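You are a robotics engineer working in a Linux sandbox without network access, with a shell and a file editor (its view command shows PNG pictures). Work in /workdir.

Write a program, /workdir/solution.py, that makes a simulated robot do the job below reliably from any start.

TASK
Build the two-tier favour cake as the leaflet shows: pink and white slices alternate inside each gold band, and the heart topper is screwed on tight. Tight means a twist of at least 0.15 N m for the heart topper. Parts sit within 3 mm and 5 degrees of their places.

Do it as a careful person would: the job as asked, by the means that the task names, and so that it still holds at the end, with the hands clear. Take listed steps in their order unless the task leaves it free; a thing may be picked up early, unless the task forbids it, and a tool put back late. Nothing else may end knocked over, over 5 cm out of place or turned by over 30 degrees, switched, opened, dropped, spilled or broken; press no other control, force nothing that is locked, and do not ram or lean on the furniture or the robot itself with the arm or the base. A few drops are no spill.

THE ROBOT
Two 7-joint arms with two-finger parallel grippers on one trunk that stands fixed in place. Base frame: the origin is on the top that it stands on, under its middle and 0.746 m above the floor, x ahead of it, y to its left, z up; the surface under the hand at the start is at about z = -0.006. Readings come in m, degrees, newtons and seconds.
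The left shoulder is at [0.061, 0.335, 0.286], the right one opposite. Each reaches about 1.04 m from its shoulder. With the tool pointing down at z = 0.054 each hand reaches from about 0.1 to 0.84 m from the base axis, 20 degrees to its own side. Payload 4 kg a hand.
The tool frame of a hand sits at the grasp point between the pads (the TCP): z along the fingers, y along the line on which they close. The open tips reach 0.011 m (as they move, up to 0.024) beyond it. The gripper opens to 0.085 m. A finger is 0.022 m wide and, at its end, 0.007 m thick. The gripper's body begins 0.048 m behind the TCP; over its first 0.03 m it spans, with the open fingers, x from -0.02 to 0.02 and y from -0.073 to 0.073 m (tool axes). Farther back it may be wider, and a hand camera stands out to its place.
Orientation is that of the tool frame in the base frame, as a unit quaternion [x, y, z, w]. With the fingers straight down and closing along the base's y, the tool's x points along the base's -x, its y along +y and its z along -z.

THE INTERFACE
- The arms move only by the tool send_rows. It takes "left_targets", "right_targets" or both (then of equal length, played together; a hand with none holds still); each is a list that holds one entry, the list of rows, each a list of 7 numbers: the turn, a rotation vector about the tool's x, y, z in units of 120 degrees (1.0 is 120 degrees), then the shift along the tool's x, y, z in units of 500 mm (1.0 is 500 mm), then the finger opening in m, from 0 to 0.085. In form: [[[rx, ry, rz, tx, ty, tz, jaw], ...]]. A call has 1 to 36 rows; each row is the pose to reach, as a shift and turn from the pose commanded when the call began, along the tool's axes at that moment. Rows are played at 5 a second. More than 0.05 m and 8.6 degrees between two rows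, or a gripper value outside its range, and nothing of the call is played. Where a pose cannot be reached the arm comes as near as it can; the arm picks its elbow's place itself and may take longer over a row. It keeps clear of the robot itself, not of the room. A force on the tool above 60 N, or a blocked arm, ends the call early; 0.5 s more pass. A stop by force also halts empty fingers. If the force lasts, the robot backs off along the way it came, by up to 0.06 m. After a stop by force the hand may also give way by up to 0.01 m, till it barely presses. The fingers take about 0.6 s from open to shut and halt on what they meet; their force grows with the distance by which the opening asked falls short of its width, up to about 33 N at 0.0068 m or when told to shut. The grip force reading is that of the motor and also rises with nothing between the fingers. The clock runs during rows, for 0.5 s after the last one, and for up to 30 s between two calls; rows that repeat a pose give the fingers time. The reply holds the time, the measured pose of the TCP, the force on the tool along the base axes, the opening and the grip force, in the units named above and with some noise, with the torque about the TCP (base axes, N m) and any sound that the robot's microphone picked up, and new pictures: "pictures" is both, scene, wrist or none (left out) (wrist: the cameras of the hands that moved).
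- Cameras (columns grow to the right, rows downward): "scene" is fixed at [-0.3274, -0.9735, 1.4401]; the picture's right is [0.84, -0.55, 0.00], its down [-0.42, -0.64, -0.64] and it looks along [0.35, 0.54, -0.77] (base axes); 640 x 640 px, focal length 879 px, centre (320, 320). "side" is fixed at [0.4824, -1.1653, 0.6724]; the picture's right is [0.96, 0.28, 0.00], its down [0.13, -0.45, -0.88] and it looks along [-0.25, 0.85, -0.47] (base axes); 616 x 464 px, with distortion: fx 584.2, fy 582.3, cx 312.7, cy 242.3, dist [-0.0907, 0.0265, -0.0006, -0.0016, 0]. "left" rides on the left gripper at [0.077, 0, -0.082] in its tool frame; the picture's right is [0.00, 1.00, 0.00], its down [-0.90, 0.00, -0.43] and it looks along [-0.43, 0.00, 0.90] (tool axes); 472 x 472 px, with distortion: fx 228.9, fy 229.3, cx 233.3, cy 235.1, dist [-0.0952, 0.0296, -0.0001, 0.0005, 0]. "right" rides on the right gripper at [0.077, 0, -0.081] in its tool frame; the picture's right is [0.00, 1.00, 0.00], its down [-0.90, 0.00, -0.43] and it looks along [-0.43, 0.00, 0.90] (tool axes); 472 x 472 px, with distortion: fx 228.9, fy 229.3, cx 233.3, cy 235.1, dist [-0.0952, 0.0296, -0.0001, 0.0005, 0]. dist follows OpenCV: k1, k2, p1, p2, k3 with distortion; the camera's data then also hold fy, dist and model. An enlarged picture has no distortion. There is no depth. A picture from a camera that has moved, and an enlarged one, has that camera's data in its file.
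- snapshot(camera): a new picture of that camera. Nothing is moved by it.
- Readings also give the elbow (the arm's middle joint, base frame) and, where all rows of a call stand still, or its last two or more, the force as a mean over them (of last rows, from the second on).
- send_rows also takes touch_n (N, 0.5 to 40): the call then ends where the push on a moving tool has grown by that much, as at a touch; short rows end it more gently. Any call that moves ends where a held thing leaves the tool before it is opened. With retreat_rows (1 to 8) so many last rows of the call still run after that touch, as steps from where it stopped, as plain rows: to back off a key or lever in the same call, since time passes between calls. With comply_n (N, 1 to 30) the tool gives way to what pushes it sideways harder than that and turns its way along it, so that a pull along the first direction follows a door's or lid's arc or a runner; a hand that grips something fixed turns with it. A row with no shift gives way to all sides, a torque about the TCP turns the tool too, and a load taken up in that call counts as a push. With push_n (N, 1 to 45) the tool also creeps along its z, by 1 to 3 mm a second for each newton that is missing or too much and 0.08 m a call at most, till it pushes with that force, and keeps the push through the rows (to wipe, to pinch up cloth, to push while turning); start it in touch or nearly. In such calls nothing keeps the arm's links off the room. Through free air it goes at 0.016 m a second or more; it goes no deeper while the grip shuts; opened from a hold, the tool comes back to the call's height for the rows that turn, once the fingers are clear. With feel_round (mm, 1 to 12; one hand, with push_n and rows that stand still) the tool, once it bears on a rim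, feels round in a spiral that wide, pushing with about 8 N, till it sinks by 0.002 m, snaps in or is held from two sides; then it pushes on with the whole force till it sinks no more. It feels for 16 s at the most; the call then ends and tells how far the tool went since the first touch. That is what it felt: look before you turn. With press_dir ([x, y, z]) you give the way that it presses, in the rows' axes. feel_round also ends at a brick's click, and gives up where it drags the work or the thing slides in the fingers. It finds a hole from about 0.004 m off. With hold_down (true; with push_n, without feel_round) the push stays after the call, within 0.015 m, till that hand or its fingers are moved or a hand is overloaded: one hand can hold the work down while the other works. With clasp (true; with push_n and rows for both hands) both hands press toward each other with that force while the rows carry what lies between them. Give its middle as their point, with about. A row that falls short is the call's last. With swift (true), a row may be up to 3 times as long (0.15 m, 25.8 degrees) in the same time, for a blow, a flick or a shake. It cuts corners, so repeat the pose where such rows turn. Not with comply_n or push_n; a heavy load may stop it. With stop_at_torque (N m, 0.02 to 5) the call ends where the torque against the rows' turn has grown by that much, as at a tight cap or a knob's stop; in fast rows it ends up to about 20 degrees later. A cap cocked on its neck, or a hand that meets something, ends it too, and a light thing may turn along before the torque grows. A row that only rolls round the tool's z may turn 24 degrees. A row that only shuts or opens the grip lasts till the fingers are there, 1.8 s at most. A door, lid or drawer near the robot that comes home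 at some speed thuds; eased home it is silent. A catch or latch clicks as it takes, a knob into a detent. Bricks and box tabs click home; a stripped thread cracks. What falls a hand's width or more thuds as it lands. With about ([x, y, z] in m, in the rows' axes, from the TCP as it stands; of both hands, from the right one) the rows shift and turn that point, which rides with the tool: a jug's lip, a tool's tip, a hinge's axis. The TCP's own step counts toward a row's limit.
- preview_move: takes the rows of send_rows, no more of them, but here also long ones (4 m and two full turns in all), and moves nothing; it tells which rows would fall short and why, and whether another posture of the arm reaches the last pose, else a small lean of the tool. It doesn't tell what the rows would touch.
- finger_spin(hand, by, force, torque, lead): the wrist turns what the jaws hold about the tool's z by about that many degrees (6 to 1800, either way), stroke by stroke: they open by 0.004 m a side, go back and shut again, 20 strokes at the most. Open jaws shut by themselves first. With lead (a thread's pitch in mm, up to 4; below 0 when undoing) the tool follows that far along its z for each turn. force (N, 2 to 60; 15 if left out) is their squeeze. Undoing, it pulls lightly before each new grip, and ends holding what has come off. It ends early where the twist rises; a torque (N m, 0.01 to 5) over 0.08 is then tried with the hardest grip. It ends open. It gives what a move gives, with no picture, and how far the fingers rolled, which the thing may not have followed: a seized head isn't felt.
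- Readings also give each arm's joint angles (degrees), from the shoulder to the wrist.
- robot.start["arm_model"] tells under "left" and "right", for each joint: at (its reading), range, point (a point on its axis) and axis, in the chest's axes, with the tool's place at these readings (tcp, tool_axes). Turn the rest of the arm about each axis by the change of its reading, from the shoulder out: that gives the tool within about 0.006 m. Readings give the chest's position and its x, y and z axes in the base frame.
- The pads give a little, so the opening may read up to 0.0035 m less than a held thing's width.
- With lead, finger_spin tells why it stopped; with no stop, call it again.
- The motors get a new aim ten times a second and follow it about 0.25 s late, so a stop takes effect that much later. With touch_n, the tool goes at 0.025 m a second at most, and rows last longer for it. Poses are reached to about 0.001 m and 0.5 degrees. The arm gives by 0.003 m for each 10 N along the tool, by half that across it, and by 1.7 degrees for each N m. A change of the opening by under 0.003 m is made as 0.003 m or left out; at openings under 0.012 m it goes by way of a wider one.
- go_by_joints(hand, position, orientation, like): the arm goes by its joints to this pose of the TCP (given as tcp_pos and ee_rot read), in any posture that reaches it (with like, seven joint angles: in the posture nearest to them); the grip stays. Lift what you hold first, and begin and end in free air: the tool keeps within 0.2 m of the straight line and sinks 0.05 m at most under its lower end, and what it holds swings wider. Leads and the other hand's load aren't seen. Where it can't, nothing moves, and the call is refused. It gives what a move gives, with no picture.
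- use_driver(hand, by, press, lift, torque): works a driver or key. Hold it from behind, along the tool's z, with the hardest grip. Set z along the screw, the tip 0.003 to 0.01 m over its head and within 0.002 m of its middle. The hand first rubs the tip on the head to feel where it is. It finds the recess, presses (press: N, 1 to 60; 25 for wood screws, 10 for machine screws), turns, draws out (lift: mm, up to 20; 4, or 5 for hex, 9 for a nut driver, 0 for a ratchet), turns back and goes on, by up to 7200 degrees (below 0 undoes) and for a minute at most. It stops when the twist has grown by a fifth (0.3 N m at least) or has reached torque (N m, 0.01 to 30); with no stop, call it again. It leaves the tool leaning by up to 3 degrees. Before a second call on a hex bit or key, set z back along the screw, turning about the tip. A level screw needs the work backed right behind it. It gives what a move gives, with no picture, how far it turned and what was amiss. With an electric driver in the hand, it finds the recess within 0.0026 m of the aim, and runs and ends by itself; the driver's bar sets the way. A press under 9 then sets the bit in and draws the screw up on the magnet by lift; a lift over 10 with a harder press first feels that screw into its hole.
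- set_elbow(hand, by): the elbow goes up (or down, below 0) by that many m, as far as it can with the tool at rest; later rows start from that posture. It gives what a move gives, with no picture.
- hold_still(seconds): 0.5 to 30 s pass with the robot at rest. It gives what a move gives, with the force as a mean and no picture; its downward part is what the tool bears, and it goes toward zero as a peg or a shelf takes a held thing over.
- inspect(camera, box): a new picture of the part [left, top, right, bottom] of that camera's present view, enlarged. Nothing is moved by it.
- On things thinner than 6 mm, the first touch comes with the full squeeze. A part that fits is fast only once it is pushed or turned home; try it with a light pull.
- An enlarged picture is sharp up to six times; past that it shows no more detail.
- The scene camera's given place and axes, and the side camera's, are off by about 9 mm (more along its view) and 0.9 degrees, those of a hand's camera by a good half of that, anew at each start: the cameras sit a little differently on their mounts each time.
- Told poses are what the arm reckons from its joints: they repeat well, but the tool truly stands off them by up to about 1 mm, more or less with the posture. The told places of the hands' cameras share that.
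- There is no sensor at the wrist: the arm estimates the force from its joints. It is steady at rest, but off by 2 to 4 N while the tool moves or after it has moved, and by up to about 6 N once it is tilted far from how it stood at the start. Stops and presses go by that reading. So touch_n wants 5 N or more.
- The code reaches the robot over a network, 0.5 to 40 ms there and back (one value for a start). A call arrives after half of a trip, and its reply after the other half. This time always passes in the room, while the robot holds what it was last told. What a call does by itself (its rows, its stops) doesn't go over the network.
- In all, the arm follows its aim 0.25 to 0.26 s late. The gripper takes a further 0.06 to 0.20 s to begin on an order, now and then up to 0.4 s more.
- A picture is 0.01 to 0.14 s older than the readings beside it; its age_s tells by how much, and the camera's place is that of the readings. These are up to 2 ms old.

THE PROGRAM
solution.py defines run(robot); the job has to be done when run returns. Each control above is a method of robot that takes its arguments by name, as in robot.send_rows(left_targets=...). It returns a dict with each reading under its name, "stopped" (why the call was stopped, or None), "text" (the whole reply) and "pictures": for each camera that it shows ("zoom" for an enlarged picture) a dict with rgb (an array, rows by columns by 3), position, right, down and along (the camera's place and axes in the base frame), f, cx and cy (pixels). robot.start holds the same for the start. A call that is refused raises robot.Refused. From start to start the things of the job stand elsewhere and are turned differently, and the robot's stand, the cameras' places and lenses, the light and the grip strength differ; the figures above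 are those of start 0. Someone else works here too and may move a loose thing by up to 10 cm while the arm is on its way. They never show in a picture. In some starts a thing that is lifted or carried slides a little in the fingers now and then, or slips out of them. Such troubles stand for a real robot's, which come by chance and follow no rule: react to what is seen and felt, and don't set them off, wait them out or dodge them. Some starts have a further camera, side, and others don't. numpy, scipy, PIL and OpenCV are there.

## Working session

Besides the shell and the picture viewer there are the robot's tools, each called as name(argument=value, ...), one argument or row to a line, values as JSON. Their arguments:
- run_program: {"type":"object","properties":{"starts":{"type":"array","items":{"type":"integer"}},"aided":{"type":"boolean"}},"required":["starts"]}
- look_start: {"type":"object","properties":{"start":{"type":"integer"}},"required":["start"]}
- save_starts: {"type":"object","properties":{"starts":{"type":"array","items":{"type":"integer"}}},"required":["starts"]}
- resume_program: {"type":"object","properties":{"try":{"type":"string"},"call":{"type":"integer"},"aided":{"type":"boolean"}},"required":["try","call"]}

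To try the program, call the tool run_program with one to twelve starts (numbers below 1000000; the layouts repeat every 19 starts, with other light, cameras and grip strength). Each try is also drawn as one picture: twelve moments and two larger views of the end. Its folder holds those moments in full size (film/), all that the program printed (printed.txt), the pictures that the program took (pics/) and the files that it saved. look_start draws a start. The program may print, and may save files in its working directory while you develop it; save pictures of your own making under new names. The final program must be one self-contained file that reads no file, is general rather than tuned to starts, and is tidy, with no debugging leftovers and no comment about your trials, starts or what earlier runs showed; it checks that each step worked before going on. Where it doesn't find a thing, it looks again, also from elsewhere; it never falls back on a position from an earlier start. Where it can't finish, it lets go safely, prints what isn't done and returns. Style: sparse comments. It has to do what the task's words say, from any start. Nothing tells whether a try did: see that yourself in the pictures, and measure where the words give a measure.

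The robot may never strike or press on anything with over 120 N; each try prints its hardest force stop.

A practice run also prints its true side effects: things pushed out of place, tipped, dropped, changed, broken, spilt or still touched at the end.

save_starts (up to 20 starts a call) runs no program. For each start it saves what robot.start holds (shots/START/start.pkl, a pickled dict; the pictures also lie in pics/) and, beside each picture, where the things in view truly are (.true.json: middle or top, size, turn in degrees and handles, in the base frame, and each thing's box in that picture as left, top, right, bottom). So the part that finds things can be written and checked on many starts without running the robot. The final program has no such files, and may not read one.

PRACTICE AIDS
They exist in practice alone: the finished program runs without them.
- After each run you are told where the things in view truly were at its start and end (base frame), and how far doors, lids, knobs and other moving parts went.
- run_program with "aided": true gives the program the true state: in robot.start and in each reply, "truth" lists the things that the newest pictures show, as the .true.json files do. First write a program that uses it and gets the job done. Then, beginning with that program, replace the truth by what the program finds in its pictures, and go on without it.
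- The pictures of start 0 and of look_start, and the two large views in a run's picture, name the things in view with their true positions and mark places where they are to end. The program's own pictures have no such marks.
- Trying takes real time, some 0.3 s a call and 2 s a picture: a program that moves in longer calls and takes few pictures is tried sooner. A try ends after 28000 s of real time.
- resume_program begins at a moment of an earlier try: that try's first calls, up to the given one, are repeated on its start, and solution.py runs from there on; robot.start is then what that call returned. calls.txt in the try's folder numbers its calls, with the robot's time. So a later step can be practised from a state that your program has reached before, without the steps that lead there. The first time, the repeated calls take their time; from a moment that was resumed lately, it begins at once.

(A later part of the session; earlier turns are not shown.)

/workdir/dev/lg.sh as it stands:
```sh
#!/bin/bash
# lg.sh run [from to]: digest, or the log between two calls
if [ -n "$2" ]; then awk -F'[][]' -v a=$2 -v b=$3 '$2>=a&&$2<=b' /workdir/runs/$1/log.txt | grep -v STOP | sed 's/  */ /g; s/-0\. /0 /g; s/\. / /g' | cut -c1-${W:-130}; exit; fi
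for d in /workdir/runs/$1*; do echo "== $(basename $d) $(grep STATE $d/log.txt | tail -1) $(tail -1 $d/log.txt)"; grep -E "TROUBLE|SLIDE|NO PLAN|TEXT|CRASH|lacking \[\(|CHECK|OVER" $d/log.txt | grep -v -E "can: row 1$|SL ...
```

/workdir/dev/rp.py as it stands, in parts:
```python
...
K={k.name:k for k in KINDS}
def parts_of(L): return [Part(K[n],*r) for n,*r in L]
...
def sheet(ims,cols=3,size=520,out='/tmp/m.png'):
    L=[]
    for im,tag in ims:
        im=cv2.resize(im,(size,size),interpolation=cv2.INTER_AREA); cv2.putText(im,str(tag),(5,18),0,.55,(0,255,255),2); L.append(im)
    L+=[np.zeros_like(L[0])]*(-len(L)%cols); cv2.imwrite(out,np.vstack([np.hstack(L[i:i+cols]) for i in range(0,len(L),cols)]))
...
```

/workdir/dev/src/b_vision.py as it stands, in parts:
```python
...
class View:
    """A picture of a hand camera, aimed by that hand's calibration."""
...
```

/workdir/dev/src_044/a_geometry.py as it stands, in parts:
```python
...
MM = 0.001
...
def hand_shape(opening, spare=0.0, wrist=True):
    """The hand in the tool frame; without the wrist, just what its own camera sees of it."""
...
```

```bash
cd /workdir/dev && cat rp.py inj.py x.py; ./lg.sh 045_start76 531 644 | grep -v "CHECK stray" | head -70
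```

```text
"""replay: recs(run) -> logged fits with their views"""
import glob,json,pickle,sys,os
exec(''.join(open(f).read() for f in sorted(glob.glob('/workdir/dev/src/*.py'))))
_d=open('/workdir/dev/dbg.py').read(); exec(_d[_d.index('def pp'):_d.index('def show')]); np.set_printoptions(precision=1,suppress=True,linewidth=200)
K={k.name:k for k in KINDS}
def parts_of(L): return [Part(K[n],*r) for n,*r in L]
def recs(run,upto=2000):
    run='/workdir/runs/'+run; J=[(f,json.load(open(f))) for f in sorted(glob.glob(run+'/pics/*_zoom.json'),key=lambda f:int(os.path.basename(f).split('_')[0]))[:700]]
    f=open(run+'/fits.pkl','rb'); k=0
    while True:
        try: r=pickle.load(f)
        except Exception: return
        if r['n']>upto: return
        for i in range(k,len(J)):
            j=J[i][1]
            if abs(j['f']-r['view']['focal'][0])<0.06 and abs(j['cx']-.5-r['view']['centre'][0])<0.06 and abs(j['cy']-.5-r['view']['centre'][1])<0.06: break
        else: continue
        k=i+1; r['file']=J[i][0][:-4]+'png'; r['parts']=parts_of(r['parts']); r['others']=parts_of(r['others']); r['part']=r['parts'][0]; yield r
def view_of(r):
    v=View.__new__(View); vars(v).update(r['view']); rgb=cv2.imread(r['file'])[...,::-1]
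    v.image=cv2.GaussianBlur(rgb.astype(np.float32),(0,0),0.8)+12; v.gripper=(hand_shape(round(r['width'],3),1.3*MM,wrist=False),v.tool); return v
def sheet(ims,cols=3,size=520,out='/tmp/m.png'):
    L=[]
    for im,tag in ims:
        im=cv2.resize(im,(size,size),interpolation=cv2.INTER_AREA); cv2.putText(im,str(tag),(5,18),0,.55,(0,255,255),2); L.append(im)
    L+=[np.zeros_like(L[0])]*(-len(L)%cols); cv2.imwrite(out,np.vstack([np.hstack(L[i:i+cols]) for i in range(0,len(L),cols)]))
def state(run,n):
    d=pickle.load(open(f'/workdir/runs/{run}/state{n}.pkl','rb')); job=Job.__new__(Job); job.held=None; job.tried=Counter(); job.H=np.eye(4); job.arms=[]; vars(job).update(d['rest'])
    for v in d['arms']:
        a=Arm.__new__(Arm); vars(a).update(v); job.arms.append(a)
    job.arm=[a for a in job.arms if a.name==d['arm']][0]; job.loose=parts_of(d['loose']); job.cake=parts_of(d['cake']); job.area=d['rest'].get('area',cv2.convexHull(cloud_of(job.others())[:, :2].astype(np.float32))); return job
def wide(run,n,arm,opening=0.085):
    f=f'/workdir/runs/{run}/pics/{n:03d}_{arm.name}'; j=json.load(open(f+'.json')); j['rgb']=cv2.imread(f+'.png')[...,::-1]
    return View(j,arm.mount,arm.eye,opening)
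_J=[None]; _D=dict(left=None,n=0); PATIENCE=7; _MAX[:]=[1100,4500]
_ji=Job.__init__
def _ji2(s,robot):
    _ji(s,robot); _J[0]=s; _D['rng']=r=np.random.default_rng(int(robot.start['pictures']['scene']['rgb'].sum())); _D['at']=set(r.choice(23,4,replace=False).tolist())
Job.__init__=_ji2
_pick=Job.pick
def _pick2(s,part,grip):
    _D['left']=None; _pick(s,part,grip)
    if _D['n'] in _D['at']: _D['left']=int(_D['rng'].integers(8,42))
    _D['n']+=1
Job.pick=_pick2
_ga=Spy.__getattr__
def _send(s,**kw):
    key=[k for k in kw if 'targets' in k][0]; rows=kw[key][0]; job=_J[0]
    if job and job.held and _D['left'] is not None and 'push_n' not in kw:
        i=_D['left']
        if i<len(rows):
            _D['left']=None; f=_ga(s,'send_rows')
            f(**{key:[rows[:i]+[r[:6]+[job.arm.width+0.012] for r in rows[i:i+2]]]}); rep=dict(f(**{key:[[[0.0]*7]*2]})); rep['stopped']='released'
            say('CHECK RELEASE',job.held,'row',i,(np.array(rep[key[:-7]+'tcp_pos'])-job.cake[0].T[:3,3])*1e3); return rep
        _D['left']-=len(rows)
    return _ga(s,'send_rows')(**kw)
Spy.send_rows=_send
def _run(robot):
    job=load_state(robot,'/workdir/runs/041_start43/state455.pkl')
    job.finish(); job.true_up(); job.park(job.arm)
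[531] strays red heart topper at [ 262.1 -154.2 5.9] d [ 0.2 0 -0.2] [0 -0.7 0.2] m 0.36 s 1.00
[531] NO PLAN red heart topper [ 263.2 -154.5]
[531] NO PLAN red heart topper [ 263.2 -154.5]
[535] guarded False err [ 0.8 0 -0.2] [ 0.5 -2.2 0.9]
[536] CHECK shoved red heart topper
[536] TROUBLE the red heart topper cannot be reached
[537] jaws 5.0 6.1 0.1 [-0.6 -0.9 -1.5]
[545] strays red heart topper at [ 304.4 -164.6 12.2] d [-0.6 0.8 2.1] [ 0.6 1.7 -0.8] m 0.95 s 1.00
[546] strays red heart topper at [ 304.4 -164.7 12.1] d [-0.6 0.9 2.4] [ 0.7 2 -1 ] m 0.95 s 1.00
[547] strays red heart topper at [ 305 -165.7 9.4] d [-0.4 0.6 2 ] [-2.6 -3.4 1.4] m 0.81 s 1.00
[547] NO PLAN red heart topper [ 304.4 -164.6]
[547] NO PLAN red heart topper [ 304.4 -164.6]
[549] TEXT right hand out of reach, approached as far as the arm can: row 1
[549] elbow [ 0 15 58 97 -13 75 61.] [-14 12 39 97 -8 74 54.]
[552] guarded False err [ 1.2 -0.2 -0.1] [-0.3 0.5 1.9]
[553] CHECK shoved red heart topper
[553] TROUBLE the red heart topper cannot be reached
[554] jaws 5.0 6.1 0.1 [0.9 0.3 1.7]
[561] strays red heart topper at [ 335.3 -172.4 11.5] d [-0.3 -0.3 1.7] [ 0.5 -0.2 -0.3] m 0.96 s 0.95
[562] strays red heart topper at [ 335.3 -172.4 11.5] d [-0.5 -0.1 1.5] [ 0.5 -0.2 -0.8] m 0.96 s 0.95
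[563] strays red heart topper at [ 335.2 -172 8.8] d [-0.5 0.2 0.5] [ 3.4 12.4 -4.2] m 0.77 s 0.95
[563] NO PLAN red heart topper [ 335.3 -172.4]
[564] PLAN red heart topper right from [ 335.3 -172.4] to [ 340 -202.2 11.1] 0 facing 90 tilt 90 cost 4.0
[567] measure red heart topper at [ 335.6 -172.1 11.1] d [ 0.4 0.3 -0.3] [ 1 -0.4 0 ] m 0.91 s 1.00
[569] measure red heart topper at [ 335.5 -171.7 11.5] d [-0.1 0.4 0.4] [-0.9 0.3 0 ] m 0.95 s 0.97
[570] guarded False err [-0.4 -0.4 -0.1] [2 1.6 1.6]
[571] jaws 0.0 26.9 43.4 [1.7 1.7 2 ]
[573] held red heart topper d [-0.3 -0.1 -0.2] [ 0 -0.1 0 ] m 1.00 s 0.75 
[576] held red heart topper d [ 0 0 0.] [ 0 -0.1 0 ] m 0.99 s 0.75 
[578] CHECK RELEASE red heart topper row 12 [ 68.4 -171.9 37.6]
[578] guarded True err [-0.4 0.1 0.2] [0.8 2.6 0.8]
[579] guarded True err [-0.3 0.3 9.3] [0.8 3.2 0.5]
[580] jaws 31.5 31.9 0.0 [0.6 2.9 0.1]
[582] STATE 582 1 20
[582] NO PLAN red heart topper [ 340 -202.2]
[583] PLAN red heart topper right from [ 340 -202.2] to [ 340 -222.2 11.1] 0 facing -90 tilt -90 cost 4.0
[587] measure red heart topper at [ 338.8 -201.5 12.2] d [-1.3 0.7 1.1] [-0.1 -0.1 0.6] m 0.96 s 0.88
[589] measure red heart topper at [ 338.6 -201.6 12.1] d [-0.1 -0.1 -0.1] [-0.1 0 0 ] m 0.97 s 0.86
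[590] guarded False err [ 0.3 -0.3 -0.1] [ 1.2 0.8 -0.3]
[591] jaws 0.0 26.9 43.9 [0.9 1.5 0.3]
[593] held red heart topper d [ 0 -0.1 -0.3] [ 0 -0.2 -0.5] m 1.00 s 0.46 
[596] held red heart topper d [ 0 0 -0.] [0 0 -0.] m 1.00 s 0.46 
[597] guarded False err [-0.2 0.1 -0.2] [0 0.2 2.6]
[598] guarded True err [0.1 0.2 2.2] [0.1 0 2 ]
[599] jaws 31.9 31.5 0.1 [-0.1 0.4 1.6]
[601] STATE 601 1 20
[601] NO PLAN red heart topper [ 340 -222.2]
[602] TEXT right hand out of reach, approached as far as the arm can: row 1
[602] elbow [ 85 50 74 124 -40 52 -78.] [ 58 31 28 123 2 39 -124.]
[603] PLAN red heart topper right from [ 340 -222.2] to [ 340 -242.2 11.1] 0 facing 90 tilt 90 cost 4.4
[607] measure red heart topper at [ 340.1 -221.4 11.5] d [0.1 0.8 0.4] [ 0.6 0.1 -0.2] m 0.94 s 1.00
[609] measure red heart topper at [ 340.3 -221.3 11.4] d [ 0.2 0.2 -0.1] [-0.3 -0.2 0 ] m 0.90 s 0.97
[610] guarded False err [-0.3 0.3 0.4] [1 1.7 0.4]
[611] jaws 0.0 26.9 43.7 [1.3 1.7 0.6]
[613] held red heart topper d [0 -0.2 -0.5] [ 0 -0.2 -0.1] m 1.00 s 0.75 
[616] held red heart topper d [ 0 0 -0.1] [0 -0.1 0 ] m 0.99 s 0.75 
[617] guarded False err [ 0.1 -0.4 -0.1] [2.2 0.6 0.6]
[618] guarded False err [0.1 0.7 1.7] [0.7 1.3 3.9]
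[619] jaws 31.9 31.5 0.0 [ 0.6 1.5 -0.2]
[621] STATE 621 1 20
[621] NO PLAN red heart topper [ 340 -242.2]
[622] TEXT right hand out of reach, approached as far as the arm can: row 1
[622] elbow [ 17 31 -25 124 36 46 21.] [ 23 29 -15 124 31 43 27.]
[623] PLAN red heart topper right from [ 340 -242.2] to [ 340 -262.2 11.1] 0 facing -90 tilt -72 cost 4.0
[627] measure red heart topper at [ 340.5 -242 12.3] d [0.4 0.1 1.1] [-0.1 0 0 ] m 0.96 s 0.98
[629] measure red heart topper at [ 340.5 -242.2 12.1] d [ 0 -0.2 -0.2] [0 0 0.] m 0.96 s 0.98
[630] guarded False err [ 0 -0.2 -0.1] [ 2.3 2.1 -0.4]
[631] jaws 0.0 26.9 43.5 [ 2.2 2.2 -0.1]
[633] held red heart topper d [-0.4 0.1 -0.4] [0 -0.2 0.1] m 0.96 s 0.61 
[636] held red heart topper d [ 0 0 -0.] [0 0 -0.] m 0.96 s 0.61 
```

```bash
cd /workdir/dev && cat src/a_geometry.py src/d_plan.py
```

```text
"""Builds the two-tier favour cake, guided by the two hand cameras."""
from collections import Counter
from contextlib import suppress
from copy import copy
from dataclasses import dataclass, replace
from functools import cache
from itertools import islice, product

import cv2
import numpy as np
from scipy import ndimage
from scipy.optimize import linear_sum_assignment
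from scipy.spatial.transform import Rotation

MM = 0.001
DEG = np.pi / 180
UP = np.array([0.0, 0.0, 1.0])


# ---------------------------------------------------------------- poses

def pose(p=(0, 0, 0), rot=(0, 0, 0)):
    T = np.eye(4)
    T[:3, :3] = Rotation.from_rotvec(rot).as_matrix()
    T[:3, 3] = p
    return T


def shift(x=0.0, y=0.0, z=0.0):
    return pose((x, y, z))


def spin(angle):
    return pose(rot=(0, 0, angle))


def inv(T):
    out = np.eye(4)
    out[:3, :3] = T[:3, :3].T
    out[:3, 3] = -T[:3, :3].T @ T[:3, 3]
    return out


def apply(T, points):
    return np.asarray(points) @ T[:3, :3].T + T[:3, 3]


def rotvec(T):
    return Rotation.from_matrix(T[:3, :3]).as_rotvec()


def heading(T):
    return np.arctan2(T[1, 0], T[0, 0])


def lean(T):
    return np.arccos(np.clip(T[2, 2], -1, 1))


def wrap(angle, period=2 * np.pi):
    return (angle + period / 2) % period - period / 2


def apart(A, B):
    return np.linalg.norm(A[:2, 3] - B[:2, 3])


def unit(v):
    return v / np.linalg.norm(v, axis=-1, keepdims=True)


def circle(radius, count):
    a = np.arange(count) * 2 * np.pi / count
    return radius * np.stack([np.cos(a), np.sin(a)], 1)


def at_height(xy, z):
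    return np.c_[xy, np.full(len(xy), z)]


# ---------------------------------------------------------------- shapes

TOP, SIDE, FOOT, STRIPE = range(4)


class Shape:
    """Convex blocks, for hiding and clearance, and the edges that a camera sees of them."""

    def __init__(self):
        self.blocks = []
        self.cloud = np.zeros((0, 3))
        self.edges = np.zeros((0, 13))  # point, tangent, the two faces' normals, sort
        self.barrels = []

    def block(self, polygon, z0, z1, frame=np.eye(4)):
        polygon = np.asarray(polygon, float)
        side = np.roll(polygon, -1, 0) - polygon
        normals = at_height(unit(np.c_[side[:, 1], -side[:, 0]]), 0)
        offsets = np.r_[(normals[:, :2] * polygon).sum(1), z1, -z0]
        turned = np.vstack([normals, UP, -UP]) @ frame[:3, :3].T
        self.blocks.append(np.c_[turned, -offsets - turned @ frame[:3, 3]])
        levels = np.linspace(z0, z1, 2 + int((z1 - z0) / (12 * MM)))
        outline = np.vstack([polygon, (polygon + side / 2)[np.linalg.norm(side, axis=1) > 15 * MM]])
        self.cloud = np.vstack([self.cloud] + [apply(frame, at_height(outline, z)) for z in levels])
        return normals

    def box(self, x, y, z):
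        self.block([(x[0], y[0]), (x[1], y[0]), (x[1], y[1]), (x[0], y[1])], *z)
        return self

    def add_edges(self, points, tangents, face_a, face_b, sort, frame=np.eye(4)):
        turned = [np.broadcast_to(v, points.shape) @ frame[:3, :3].T for v in (tangents, face_a, face_b)]
        rows = np.column_stack([apply(frame, points), *turned, np.full(len(points), sort)])
        self.edges = np.vstack([self.edges, rows])

    def rim(self, radius, z, sort, face=UP, hole=False):
        out = at_height(circle(-1.0 if hole else 1.0, int(20 + radius / MM)), 0)
        points = out * (-radius if hole else radius) + z * UP
        self.add_edges(points, np.cross(UP, out), face, out, sort)

    def prism(self, polygon, z0, z1, frame=np.eye(4), sorts=(TOP, FOOT), stripe=None):
        polygon = np.asarray(polygon, float)
        normals = self.block(polygon, z0, z1, frame)
        for a, b, out, before in zip(polygon, np.roll(polygon, -1, 0), normals, np.roll(normals, 1, 0)):
            count = max(2, int(np.linalg.norm(b - a) / (2.2 * MM)))
            xy = a + (b - a) * (np.arange(count)[:, None] + 0.5) / count
            along = np.cross(UP, out)
            self.add_edges(at_height(xy, z1), along, UP, out, sorts[0], frame)
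            self.add_edges(at_height(xy, z0), along, -UP, out, sorts[1], frame)
            if stripe:
                self.add_edges(at_height(xy[::2], stripe[0]) + 0.3 * MM * out, -along, out, out, STRIPE)
                self.add_edges(at_height(xy[1::2], stripe[1]), along, out, out, STRIPE)
            if out @ before < 0.7 and z1 - z0 > 10 * MM:
                points = np.r_[a, 0] + np.linspace(z0 + 2 * MM, z1 - 2 * MM, 10)[:, None] * UP
                self.add_edges(points, UP, out, before, SIDE, frame)
        return self

    def cylinder(self, radius, z0, z1, hole=0.0, foot=True, top=TOP):
        outer = circle(radius, 12 if radius < 20 * MM else 24 if hole else 32)
        if hole:
            inner = outer * (hole + 0.15 * MM) / radius
            for i in range(len(outer)):
                self.block([inner[i - 1], outer[i - 1], outer[i], inner[i]], z0, z1)
        else:
            self.block(outer, z0, z1)
        for r in {radius, hole} - {0.0}:
            self.rim(r, z1, top, UP, r == hole)
            if foot:
                self.rim(r, z0, FOOT, -UP, r == hole)
        if z1 - z0 > 12 * MM and radius < 20 * MM:
            self.barrels.append((radius, z0, z1))
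        self.cloud = np.unique(self.cloud, axis=0)
        return self

    def outline(self, eye):
        """The edges that face a camera at eye: points, tangents and sorts."""
        e = self.edges
        sight = unit(eye - e[:, :3])
        a, b = (sight * e[:, 6:9]).sum(1), (sight * e[:, 9:12]).sum(1)
        bore = (e[:, :2] * e[:, 9:11]).sum(1) < 0
        keep = np.maximum(a, b) > np.where(bore, 0, np.take([0.05, 0.08, 0.08, 0.08], e[:, 12].astype(int)))
        rows = [e[keep][:, [0, 1, 2, 3, 4, 5, 12]]]
        for radius, z0, z1 in self.barrels:
            distance = np.hypot(eye[0], eye[1])
            if distance > 1.5 * radius:
                for sign in (-1, 1):
                    angle = np.arctan2(eye[1], eye[0]) + sign * np.arccos(radius / distance)
                    line = np.tile([radius * np.cos(angle), radius * np.sin(angle), 0, 0, 0, 1, SIDE],
                                   (int((z1 - z0) / (3.5 * MM)), 1))
                    line[:, 2] = np.linspace(z0 + 2 * MM, z1 - 2 * MM, len(line))
                    rows.append(line)
        rows = np.vstack(rows)
        return rows[:, :3], rows[:, 3:6], rows[:, 6]


class Solids:
    """Shapes at their poses, to test sight lines and clearance against."""

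    def __init__(self, placed):
        blocks = [block @ inv(T) for shape, T in placed for block in shape.blocks]
        self.planes = np.vstack(blocks) if blocks else np.array([[0, 0, 1.0, 10.0]])
        self.first = np.cumsum([0] + [len(b) for b in blocks[:-1]])

    def distance(self, points):
        outside = points @ self.planes[:, :3].T + self.planes[:, 3]
        return np.maximum.reduceat(outside, self.first, axis=1).min(1)

    def hide(self, points, eye):
        sight = eye - points
        start = points + 1.5 * MM * unit(sight)
        outside = start @ self.planes[:, :3].T + self.planes[:, 3] + 0.2 * MM
        rate = sight @ self.planes[:, :3].T + 1e-12
        t = -outside / rate
        enter = np.maximum.reduceat(np.where(rate < 0, t, 0), self.first, axis=1)
        leave = np.minimum.reduceat(np.where(rate > 0, t, 1), self.first, axis=1)
        return (enter < leave).any(1)


@dataclass(eq=False)
class Kind:
    name: str
    shape: Shape
    height: float  # of the face that it is known by
    radius: float  # of its footprint
    period: float  # the turn after which it looks the same; 0 if round


ROD_TOP = 153 * MM
THREAD_LENGTH = 11 * MM
ROSE_HEIGHT = 16 * MM


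def slice_kind(name, outer, tip_width, half_angle, height, rose_at, rose_radius):
    angles = np.linspace(-half_angle, half_angle, 7)
    arc = outer * np.stack([np.cos(angles), np.sin(angles)], 1)
    polygon = np.vstack([(13 * MM, -tip_width / 2), arc, (13 * MM, tip_width / 2)]) - (rose_at, 0)
    shape = Shape().prism(polygon, 0, height, stripe=(0.62 * height, 0.8 * height))
    shape.block(circle(rose_radius + 0.2 * MM, 12), height, height + ROSE_HEIGHT)
    kind = Kind(name, shape, height, 0.85 * np.linalg.norm(polygon, axis=1).mean(), 2 * np.pi)
    kind.rose_at, kind.rose_radius = rose_at, rose_radius
    return kind


def pillar_kind(name, height):
    return Kind(name, Shape().cylinder(12 * MM, 0, height, hole=4.5 * MM), height, 12 * MM, 0)


def band_kind(name, inner, outer, height):
    return Kind(name, Shape().cylinder(outer, 0, height, hole=inner), height, (inner + outer) / 2, 0)


def topper_kind():
    half = np.array([(2, 21), (14, 32.5), (16.6, 36.3), (17.5, 40.5), (16.5, 44.5), (13.9, 47.4), (10.1, 48.9),
                     (6.2, 48.7)]) * MM
    shape = Shape().cylinder(13.45 * MM, 0, 16 * MM)
    shape.prism(np.vstack([half, half[::-1] * (-1, 1)]), -2.9 * MM, 2.9 * MM, pose(rot=(np.pi / 2, 0, 0)),
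                sorts=(SIDE, SIDE))
    shape.edges = shape.edges[(abs(shape.edges[:, 0]) > 6 * MM) | (shape.edges[:, 2] < 45 * MM)]
    return Kind("heart topper", shape, 48.5 * MM, 15 * MM, np.pi)


BOARD = Kind("cake board", Shape().cylinder(92 * MM, 0, 12 * MM, foot=False)
             .cylinder(80.6 * MM, 12 * MM, 16 * MM, foot=False)
             .cylinder(3.8 * MM, 16 * MM, ROD_TOP - 1 * MM, foot=False, top=FOOT), 16 * MM, 92 * MM, 0)
PLATE = Kind("tier plate", Shape().cylinder(62 * MM, 0, 5 * MM, foot=False)
             .cylinder(52.8 * MM, 5 * MM, 8 * MM, foot=False)
             .cylinder(12 * MM, 8 * MM, 23 * MM, hole=4.5 * MM, foot=False), 8 * MM, 62 * MM, 0)
LONG_PILLAR = pillar_kind("long pillar", 66 * MM)
SHORT_PILLAR = pillar_kind("short pillar", 36 * MM)
LARGE_BAND = band_kind("large band", 81.7 * MM, 84.5 * MM, 20 * MM)
SMALL_BAND = band_kind("small band", 53.8 * MM, 56.6 * MM, 18 * MM)
LARGE_SLICE = slice_kind("large slice", 79.5 * MM, 9.9 * MM, 22.2 * DEG, 42 * MM, 53.5 * MM, 11 * MM)
SMALL_SLICE = slice_kind("small slice", 51.5 * MM, 14.2 * MM, 29.55 * DEG, 32 * MM, 34.8 * MM, 9.4 * MM)
TOPPER = topper_kind()
SLICES = (LARGE_SLICE, SMALL_SLICE)
BANDS = (LARGE_BAND, SMALL_BAND)
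PILLARS = (LONG_PILLAR, SHORT_PILLAR)
KINDS = (BOARD, PLATE, *BANDS, *SLICES, *PILLARS, TOPPER)


@dataclass(eq=False)
class Part:
    kind: Kind
    T: np.ndarray
    colour: str = ""
    match: float = 0.0
    in_hand: bool = False

    def __str__(self):
        return f"{self.colour} {self.kind.name}".strip()

    def lies(self):
        return lean(self.T) > 30 * DEG

    def leans(self):
        return lean(self.T) > 3 * DEG


def resting(kind, down):
    """The pose, about the origin, in which a part lies on the table with that direction of its own pointing down."""
    T = pose(rot=Rotation.align_vectors([-UP], [unit(np.array(down, float))])[0].as_rotvec())
    cloud = apply(T, kind.shape.cloud)
    return shift(*-cloud[:, :2].mean(0), -cloud[:, 2].min()) @ T


def ways_to_lie(kind):
    if kind in SLICES:
        return [resting(kind, down) for down in (*kind.shape.blocks[0][[0, 7], :3], (1, 0, 0))]
    if kind is TOPPER:
        return [resting(kind, (np.sin(roll * DEG), np.cos(roll * DEG), tip))
                for roll, tip in ((0, 0), (0, 0.3), (22, 0.1), (-22, 0.1), (45, 0), (-45, 0), (75, -0.1), (-75, -0.1))]
    return [resting(kind, (1, 0, 0))] if kind in PILLARS else []


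def tip_reach(opening):
    return np.sqrt((57.1 * MM) ** 2 - (opening / 2 - 5 * MM) ** 2) - 32.4 * MM


@cache
def hand_shape(opening, spare=0.0, wrist=True):
    """The hand in the tool frame; without the wrist, just what its own camera sees of it."""
    shape, tip, y = Shape(), tip_reach(opening) / MM, opening / MM / 2
    boxes = [((-20, 20), (-40, 40), (-80, -48))]
    for s in (-1, 1):
        boxes += [((-11, 11), (s * y, s * (y + 7.2)), (tip - 40, tip)),
                  ((-11, 11), (s * y, s * (y + 14.5)), (tip - 40, tip - 6.5)),
                  ((-14, 14), (s * min(y, 20), s * (y + 30)), (tip - 52, tip - 35)),
                  ((-20, 20), (s * min(y, 20), s * min(y + 53, 76)), (-80, tip - 50))]
    if wrist:
        boxes += [((-55, 97), (-28, 28), (-115, -82)), ((-40, 40), (-42, 42), (-115, -80)),
                  ((-55, 85), (-56, 56), (-330, -115))]
    for box in boxes:
        shape.box(*(np.sort(box) * MM + (-spare, spare)))
    return shape


# ---------------------------------------------------------------- grips

@dataclass
class Handle:
    """Where a kind of part is taken: its width there, how low the pads may go, and how far aside."""
    width: float
    floor: float
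    tilts: tuple
    facings: tuple = (0,)
    aside: float = 0.0
    cost: float = 0.0


TILTS = (0, -10, 10, -18, 18, -27, 27, -36, 36, -45, 45, -54, 54, -72, 72, -90, 90)
ROSE_FACINGS = tuple(np.arange(16) * 22.5)
HANDLES = {
    LARGE_SLICE: [Handle(18.6 * MM, 45 * MM, TILTS, ROSE_FACINGS)],
    SMALL_SLICE: [Handle(16 * MM, 35 * MM, TILTS, ROSE_FACINGS)],
    LONG_PILLAR: [Handle(23 * MM, 45 * MM, TILTS)],
    SHORT_PILLAR: [Handle(23 * MM, 15 * MM, TILTS)],
    PLATE: [Handle(23 * MM, 10.5 * MM, TILTS[:7])],
    LARGE_BAND: [Handle(2 * MM, 7.5 * MM, TILTS[:5], (0, 180), LARGE_BAND.radius)],
    SMALL_BAND: [Handle(2 * MM, 5 * MM, TILTS[:11], (0, 180), SMALL_BAND.radius)],
    TOPPER: [Handle(6 * MM, 26 * MM, TILTS, (0, 180)), Handle(34 * MM, 28 * MM, TILTS[1:], (90, 270), cost=1),
             Handle(26 * MM, 2.5 * MM, TILTS[11:], (45, 67, 90, 112, 135, 225, 247, 270, 292, 315))],
}
ROOM_TO_LEAVE = 5 * MM


@dataclass(eq=False)
class Grip:
    G: np.ndarray  # the tool in the part's frame
    width: float
    tilt: float
    cost: float


@cache
def grips(kind):
    """The hand tilts about the pad's lowest corner, which moves in under the handle as it does."""
    found = []
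    for handle in HANDLES[kind]:
        for facing, tilt in product(np.radians(handle.facings), np.radians(handle.tilts)):
            corner, inward = np.sign(tilt) * 11 * MM, 11.5 * MM * abs(tilt)
            if kind not in SLICES and 40 * DEG < abs(tilt):  # so that the tips clear the table when the part lies
                inward = min(inward, (20 - 22 * np.cos(tilt)) * MM)
            G = (tool_pose((0, handle.aside, handle.floor), facing) @ shift(x=np.sign(tilt) * inward - corner)
                 @ pose(rot=(0, tilt, 0)) @ shift(corner, 0, -tip_reach(handle.width)))
            cost = handle.cost + min((tilt / (25 * DEG)) ** 2, 4)
            if kind in SLICES:
                G = shift(x=3 * MM * np.cos(facing) ** 2 * max(1 - abs(tilt) / (30 * DEG), 0)) @ G
                cost += 2.5 * np.sin(facing) ** 2 + 0.5 * (np.cos(facing) < 0)
            found.append(Grip(G, handle.width, tilt, cost))
    return found


def cloud_of(parts):
    return np.vstack([np.zeros((0, 3))] + [apply(p.T, p.kind.shape.cloud) for p in parts])


def clearance(solids, T, cloud):
    """The gap between solids, held at pose T, and a cloud of points."""
    near = cloud[np.linalg.norm(cloud[:, :2] - T[:2, 3], axis=1) < 0.2]
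    return solids.distance(apply(inv(T), near)).min() if len(near) else 1.0


@cache
def hand_solids(opening):
    return Solids([(hand_shape(opening), np.eye(4))])


def alike_poses(part):
    """The poses that put a part in the very same space."""
    poses = [part.T]
    if part.kind in PILLARS and part.lies():
        poses.append(part.T @ pose((0, 0, part.kind.height), (np.pi, 0, 0)))
    return poses if part.kind.period else [T @ spin(a) for T in poses for a in np.arange(24) * 15 * DEG]


@dataclass
class Plan:
    cost: float
    arm: Arm
    grip: Grip
    part: Part
    start: np.ndarray
    goal: np.ndarray
```

```bash
cd /workdir/dev && ls ../runs/045_start76/dbg | tail -12; ls ../runs/045_start7[58]/*.pkl ../runs/045_start8[123]/oncake*.pkl | grep -v state; cat hook.py | head -80
```

```text
028_547.jpg
029_561.jpg
030_562.jpg
031_563.jpg
032_567.jpg
033_569.jpg
034_587.jpg
035_589.jpg
036_607.jpg
037_609.jpg
038_627.jpg
039_629.jpg
../runs/045_start75/fits.pkl
../runs/045_start78/fits.pkl
../runs/045_start78/oncake209.pkl
../runs/045_start78/oncake302.pkl
../runs/045_start78/oncake364.pkl
../runs/045_start78/oncake418.pkl
../runs/045_start78/oncake424.pkl
../runs/045_start78/oncake640.pkl
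../runs/045_start78/oncake677.pkl
../runs/045_start78/oncake715.pkl
../runs/045_start78/oncake749.pkl
../runs/045_start78/oncake786.pkl
../runs/045_start78/oncake820.pkl
../runs/045_start81/oncake152.pkl
../runs/045_start81/oncake394.pkl
../runs/045_start81/oncake484.pkl
../runs/045_start81/oncake520.pkl
../runs/045_start81/oncake558.pkl
../runs/045_start81/oncake595.pkl
../runs/045_start81/oncake631.pkl
../runs/045_start81/oncake667.pkl
../runs/045_start82/oncake219.pkl
../runs/045_start82/oncake273.pkl
../runs/045_start82/oncake371.pkl
../runs/045_start82/oncake407.pkl
../runs/045_start82/oncake443.pkl
../runs/045_start82/oncake481.pkl
../runs/045_start82/oncake519.pkl
../runs/045_start82/oncake557.pkl
../runs/045_start83/oncake303.pkl
../runs/045_start83/oncake338.pkl
../runs/045_start83/oncake374.pkl
../runs/045_start83/oncake411.pkl
../runs/045_start83/oncake448.pkl
../runs/045_start83/oncake482.pkl
_fit=fit; _REC=open('fits.pkl','wb'); _LAST={}
def _ser(ps): return [(p.kind.name,p.T,p.colour,p.match) for p in ps]
def fit(views,parts,others,spread,reaches,frame=None,*more):
    import sys; who=sys._getframe(1).f_code.co_name
    T0=parts[0].T; v=views[0]
    if who not in('detect','refresh','detect_lying','detect_leaning','detect_on_cake') and _LAST.get('v') is not v:
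        _pk.dump(dict(n=_N[0],who=who.replace('fit_held','measure_held'),view={k:x for k,x in vars(v).items() if k not in('image','gripper')},width=_LAST['w'],parts=_ser(parts),others=_ser(others)),_REC); _REC.flush()
    out=_fit(views,parts,others,spread,reaches,frame,*more)
    if who not in('detect','refresh','detect_lying','detect_leaning','detect_on_cake'): _LAST['v']=v
    if who not in('detect','refresh','detect_lying','detect_leaning','detect_on_cake','fit_held','look_over','follow_turn') and not (who=='measure' and _LAST.get('v2') is v):
        D=inv(frame)@parts[0].T@inv(T0)@frame if frame is not None else shift(*-T0[:3,3])@parts[0].T@inv(T0)@shift(*T0[:3,3])
        say(' ',who,parts[0],'at',parts[0].T[:3,3]*1e3,'d',pp(D),'m %.2f s %.2f'%out[:2]); (out[0]<0.65 or parts[0].leans()) and show(views[0],parts,f'{who} {out[0]:.2f}',others)
    _LAST['v2']=v
    return out
_vi=View.__init__
def _vinit(s,picture,mount,eye,opening): _LAST['w']=opening; _vi(s,picture,mount,eye,opening)
View.__init__=_vinit
_mh=Job.measure_held
def _mh2(s):
    H=s.H; _LAST['v']=None
    try: return _mh(s)
    finally:
        v=_LAST['v']
        if v:
            D=s.H@inv(H); p=replace(s.held,T=v.tool@s.H); m=_fit([v],[replace(p)],s.cake if p.kind in BANDS else [],(0,)*6,(1,)); big=np.linalg.norm(D[:3,3])>1.8*MM or np.linalg.norm(rotvec(D))>1.8*DEG
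            say('  held',p,'d',pp(D),'m %.2f s %.2f'%m,'SLIDE'*bool(big))
            if big or m[0]<0.75: show(v,[p],f'held {m[0]:.2f}',s.cake)
Job.measure_held=_mh2
def _ti(s,msg): Exception.__init__(s,msg); say('TROUBLE',msg)
Trouble.__init__=_ti
def _wrap(cls,name,after):
    f=getattr(cls,name)
    def g(self,*a,**k):
        r=f(self,*a,**k); after(self,r,*a,**k); return r
    setattr(cls,name,g)
def _pl(self,p,*a,**k):
    if p: say('PLAN',p.part,p.arm.name,'from',p.start[:2,3]*1e3,'to',p.goal[:3,3]*1e3,round(heading(p.goal)/DEG),'facing',round(heading(p.grip.G)/DEG),'tilt',round(p.grip.tilt/DEG),'cost %.1f'%p.cost)
    else: say('NO PLAN',a[0],a[0].T[:2,3]*1e3)
_wrap(Job,'plan',_pl)
_wrap(Arm,'set_jaws',lambda s,r,w:say('  jaws',round(w*1e3,1),round(s.width*1e3,1),s.reading('gripper_force'),s.reading('wrist_force')))
def _py(s,r,path,**k):
    if k.get('touch_n') or r: say('  guarded',bool(r),'err',(s.T[:3,3]-path[-1][:3,3])*1e3,s.reading('wrist_force'))
_wrap(Arm,'play',_py)
_wrap(Arm,'unwind',lambda s,r:say('  UNWIND',s.reading('joint angles'),s.T[:3,3]*1e3))
_le=Arm.lift_elbow
def _le2(s):
    j,T=s.reading('joint angles'),s.T; n=_N[0]; _le(s); n!=_N[0] and say('  elbow',j.round(),s.reading('joint angles').round())
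Arm.lift_elbow=_le2
_wrap(Job,'twist',lambda s,r,a,*x,**k:say('  twist',round(a/DEG),bool(r),'tw %.1f'%(s.arm.polar(s.arm.T)[2]/DEG),'M %.2f'%s.arm.reading('ft_torque')[2],'F',s.arm.reading('wrist_force'),'w %.1f'%(s.arm.width*1e3)))
_wrap(Job,'tighten',lambda s,r:say('CHECK tight'))
_acc=Job.accept
def _acc2(s,p):
    D=inv(s.nearest_seat(p))@p.T; r=_acc(s,p); say('CHECK'*(not r),'seated',p,pp(D)); return r
Job.accept=_acc2
def _st(s,r,view,*a):
    for p in r: say('CHECK stray',p,pp(p.T),'%.2f'%p.match)
_wrap(Job,'strays',_st)
_doc=detect_on_cake
def detect_on_cake(wide,close,kind,colour,cake,hints):
    _pk.dump(dict(views=[({k:x for k,x in vars(v).items() if k not in('image','gripper')},v.image.astype(np.float16)) for v in (*wide,*close)],kind=kind.name,colour=colour,cake=_ser(cake),hints=hints),open(f'oncake{_N[0]}.pkl','wb'))
    r=_doc(wide,close,kind,colour,cake,hints); say('CHECK oncake',colour,kind.name,*[pp(p.T)+' %.2f'%p.match for p in r]); return r
_fl=Job.feel_level
def _fl2(s): t=s.arm.table; _fl(s); say('level',s.arm.name,'%.1f %.1f'%(t*1e3,s.arm.table*1e3))
Job.feel_level=_fl2
def _lo(s,r,plate,parts):
    o=[]
    for p in (plate,*parts): D=inv(s.nearest_seat(p))@p.T; o.append('%.1f/%.1f/%.1f m%.2f'%(np.hypot(*D[:2,3])*1e3,D[2,3]*1e3,(heading(D) if p.kind.period else lean(D))/DEG,p.match))
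    say('OVER',' | '.join(o))
_wrap(Job,'look_over',_lo)
_wrap(Job,'shove',lambda s,r,p,g:say('CHECK shoved',p))
_wrap(Job,'follow_turn',lambda s,r,v:say('OVER turned %.1f'%(s.turned/DEG)))
_wrap(Job,'nudge',lambda s,r,p:say('CHECK nudged'))
_wrap(Job,'reseat',lambda s,r,p:say('CHECK reseated',p))
def save_state(job):
    _pk.dump(dict(n=_N[0],arm=job.arm.name,arms=[{k:v for k,v in vars(a).items() if k not in('robot',)} for a in job.arms],
      rest={k:v for k,v in vars(job).items() if k not in('robot','arms','arm','loose','cake') and (k=='area' or isinstance(v,(int,float,bool,str)))},
      loose=[(p.kind.name,p.T,p.colour,p.match) for p in job.loose],cake=[(p.kind.name,p.T,p.colour,p.match) for p in job.cake]),open(f'state{_N[0]}.pkl','wb')); say('STATE',_N[0],len(job.loose),len(job.cake))
def load_state(robot,f):
    d=_pk.load(open(f,'rb')); job=Job.__new__(Job); job.robot=robot; job.held=None; job.tried=Counter(); job.came_from=[]; job.cake_lost=job.tight=False; job.tries=0; job.turned=0.0; job.held_width=0; job.H=np.eye(4); _N[0]=d['n']; job.arms=[]; vars(job).update(d['rest'])
    for v in d['arms']:
```

```bash
cd /workdir/dev && cat > oc.py <<'E'
exec(open('rp.py').read())
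def oncake(run,n):
    d=pickle.load(open(f'/workdir/runs/{run}/oncake{n}.pkl','rb')); V=[]
    for a,im in d['views']:
        v=View.__new__(View); vars(v).update(a); v.image=im.astype(np.float32); v.gripper=(hand_shape(0.085,1.3*MM,wrist=False),v.tool); V.append(v)
    return V[:2],V[2:],K[d['kind']],d['colour'],parts_of(d['cake']),d['hints']
E
cat > t1.py <<'E'
exec(open('oc.py').read())
ims=[]
for run,n in (('045_start81',484),('045_start82',371),('045_start78',640),('045_start83',303)):
    w,c,kind,col,cake,h=oncake(run,n)
    for v in c: ims.append((np.clip(v.image-12,0,255).astype(np.uint8)[...,::-1].copy(),run))
ims.append((cv2.imread('../runs/045_start76/dbg/036_607.jpg'),'76'))
sheet(ims,3,480)
E
python t1.py; sed -n '/def draw/,/def show/p' dbg.py
```

```text
def draw(view,parts,others=(),scale=1.5):
    im=view.image-12; im=np.clip(im[...,::-1]*min(1.6,240/np.percentile(im,99)),0,255).astype(np.uint8); im=cv2.resize(im,None,fx=scale,fy=scale,interpolation=cv2.INTER_CUBIC)
    so=view.solids(list(parts)+list(others))
    for p in parts:
        e=Edges(view,p,so,0.001)
        if not len(e.local): continue
        for q,h in zip((view.project(apply(p.T,e.local))+0.5)*scale-0.5,e.hit): cv2.circle(im,tuple(np.round(q).astype(int)),1,(0,255,0) if h else (0,0,255),-1)
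    return im
def show(view,parts,tag,others=()):
```

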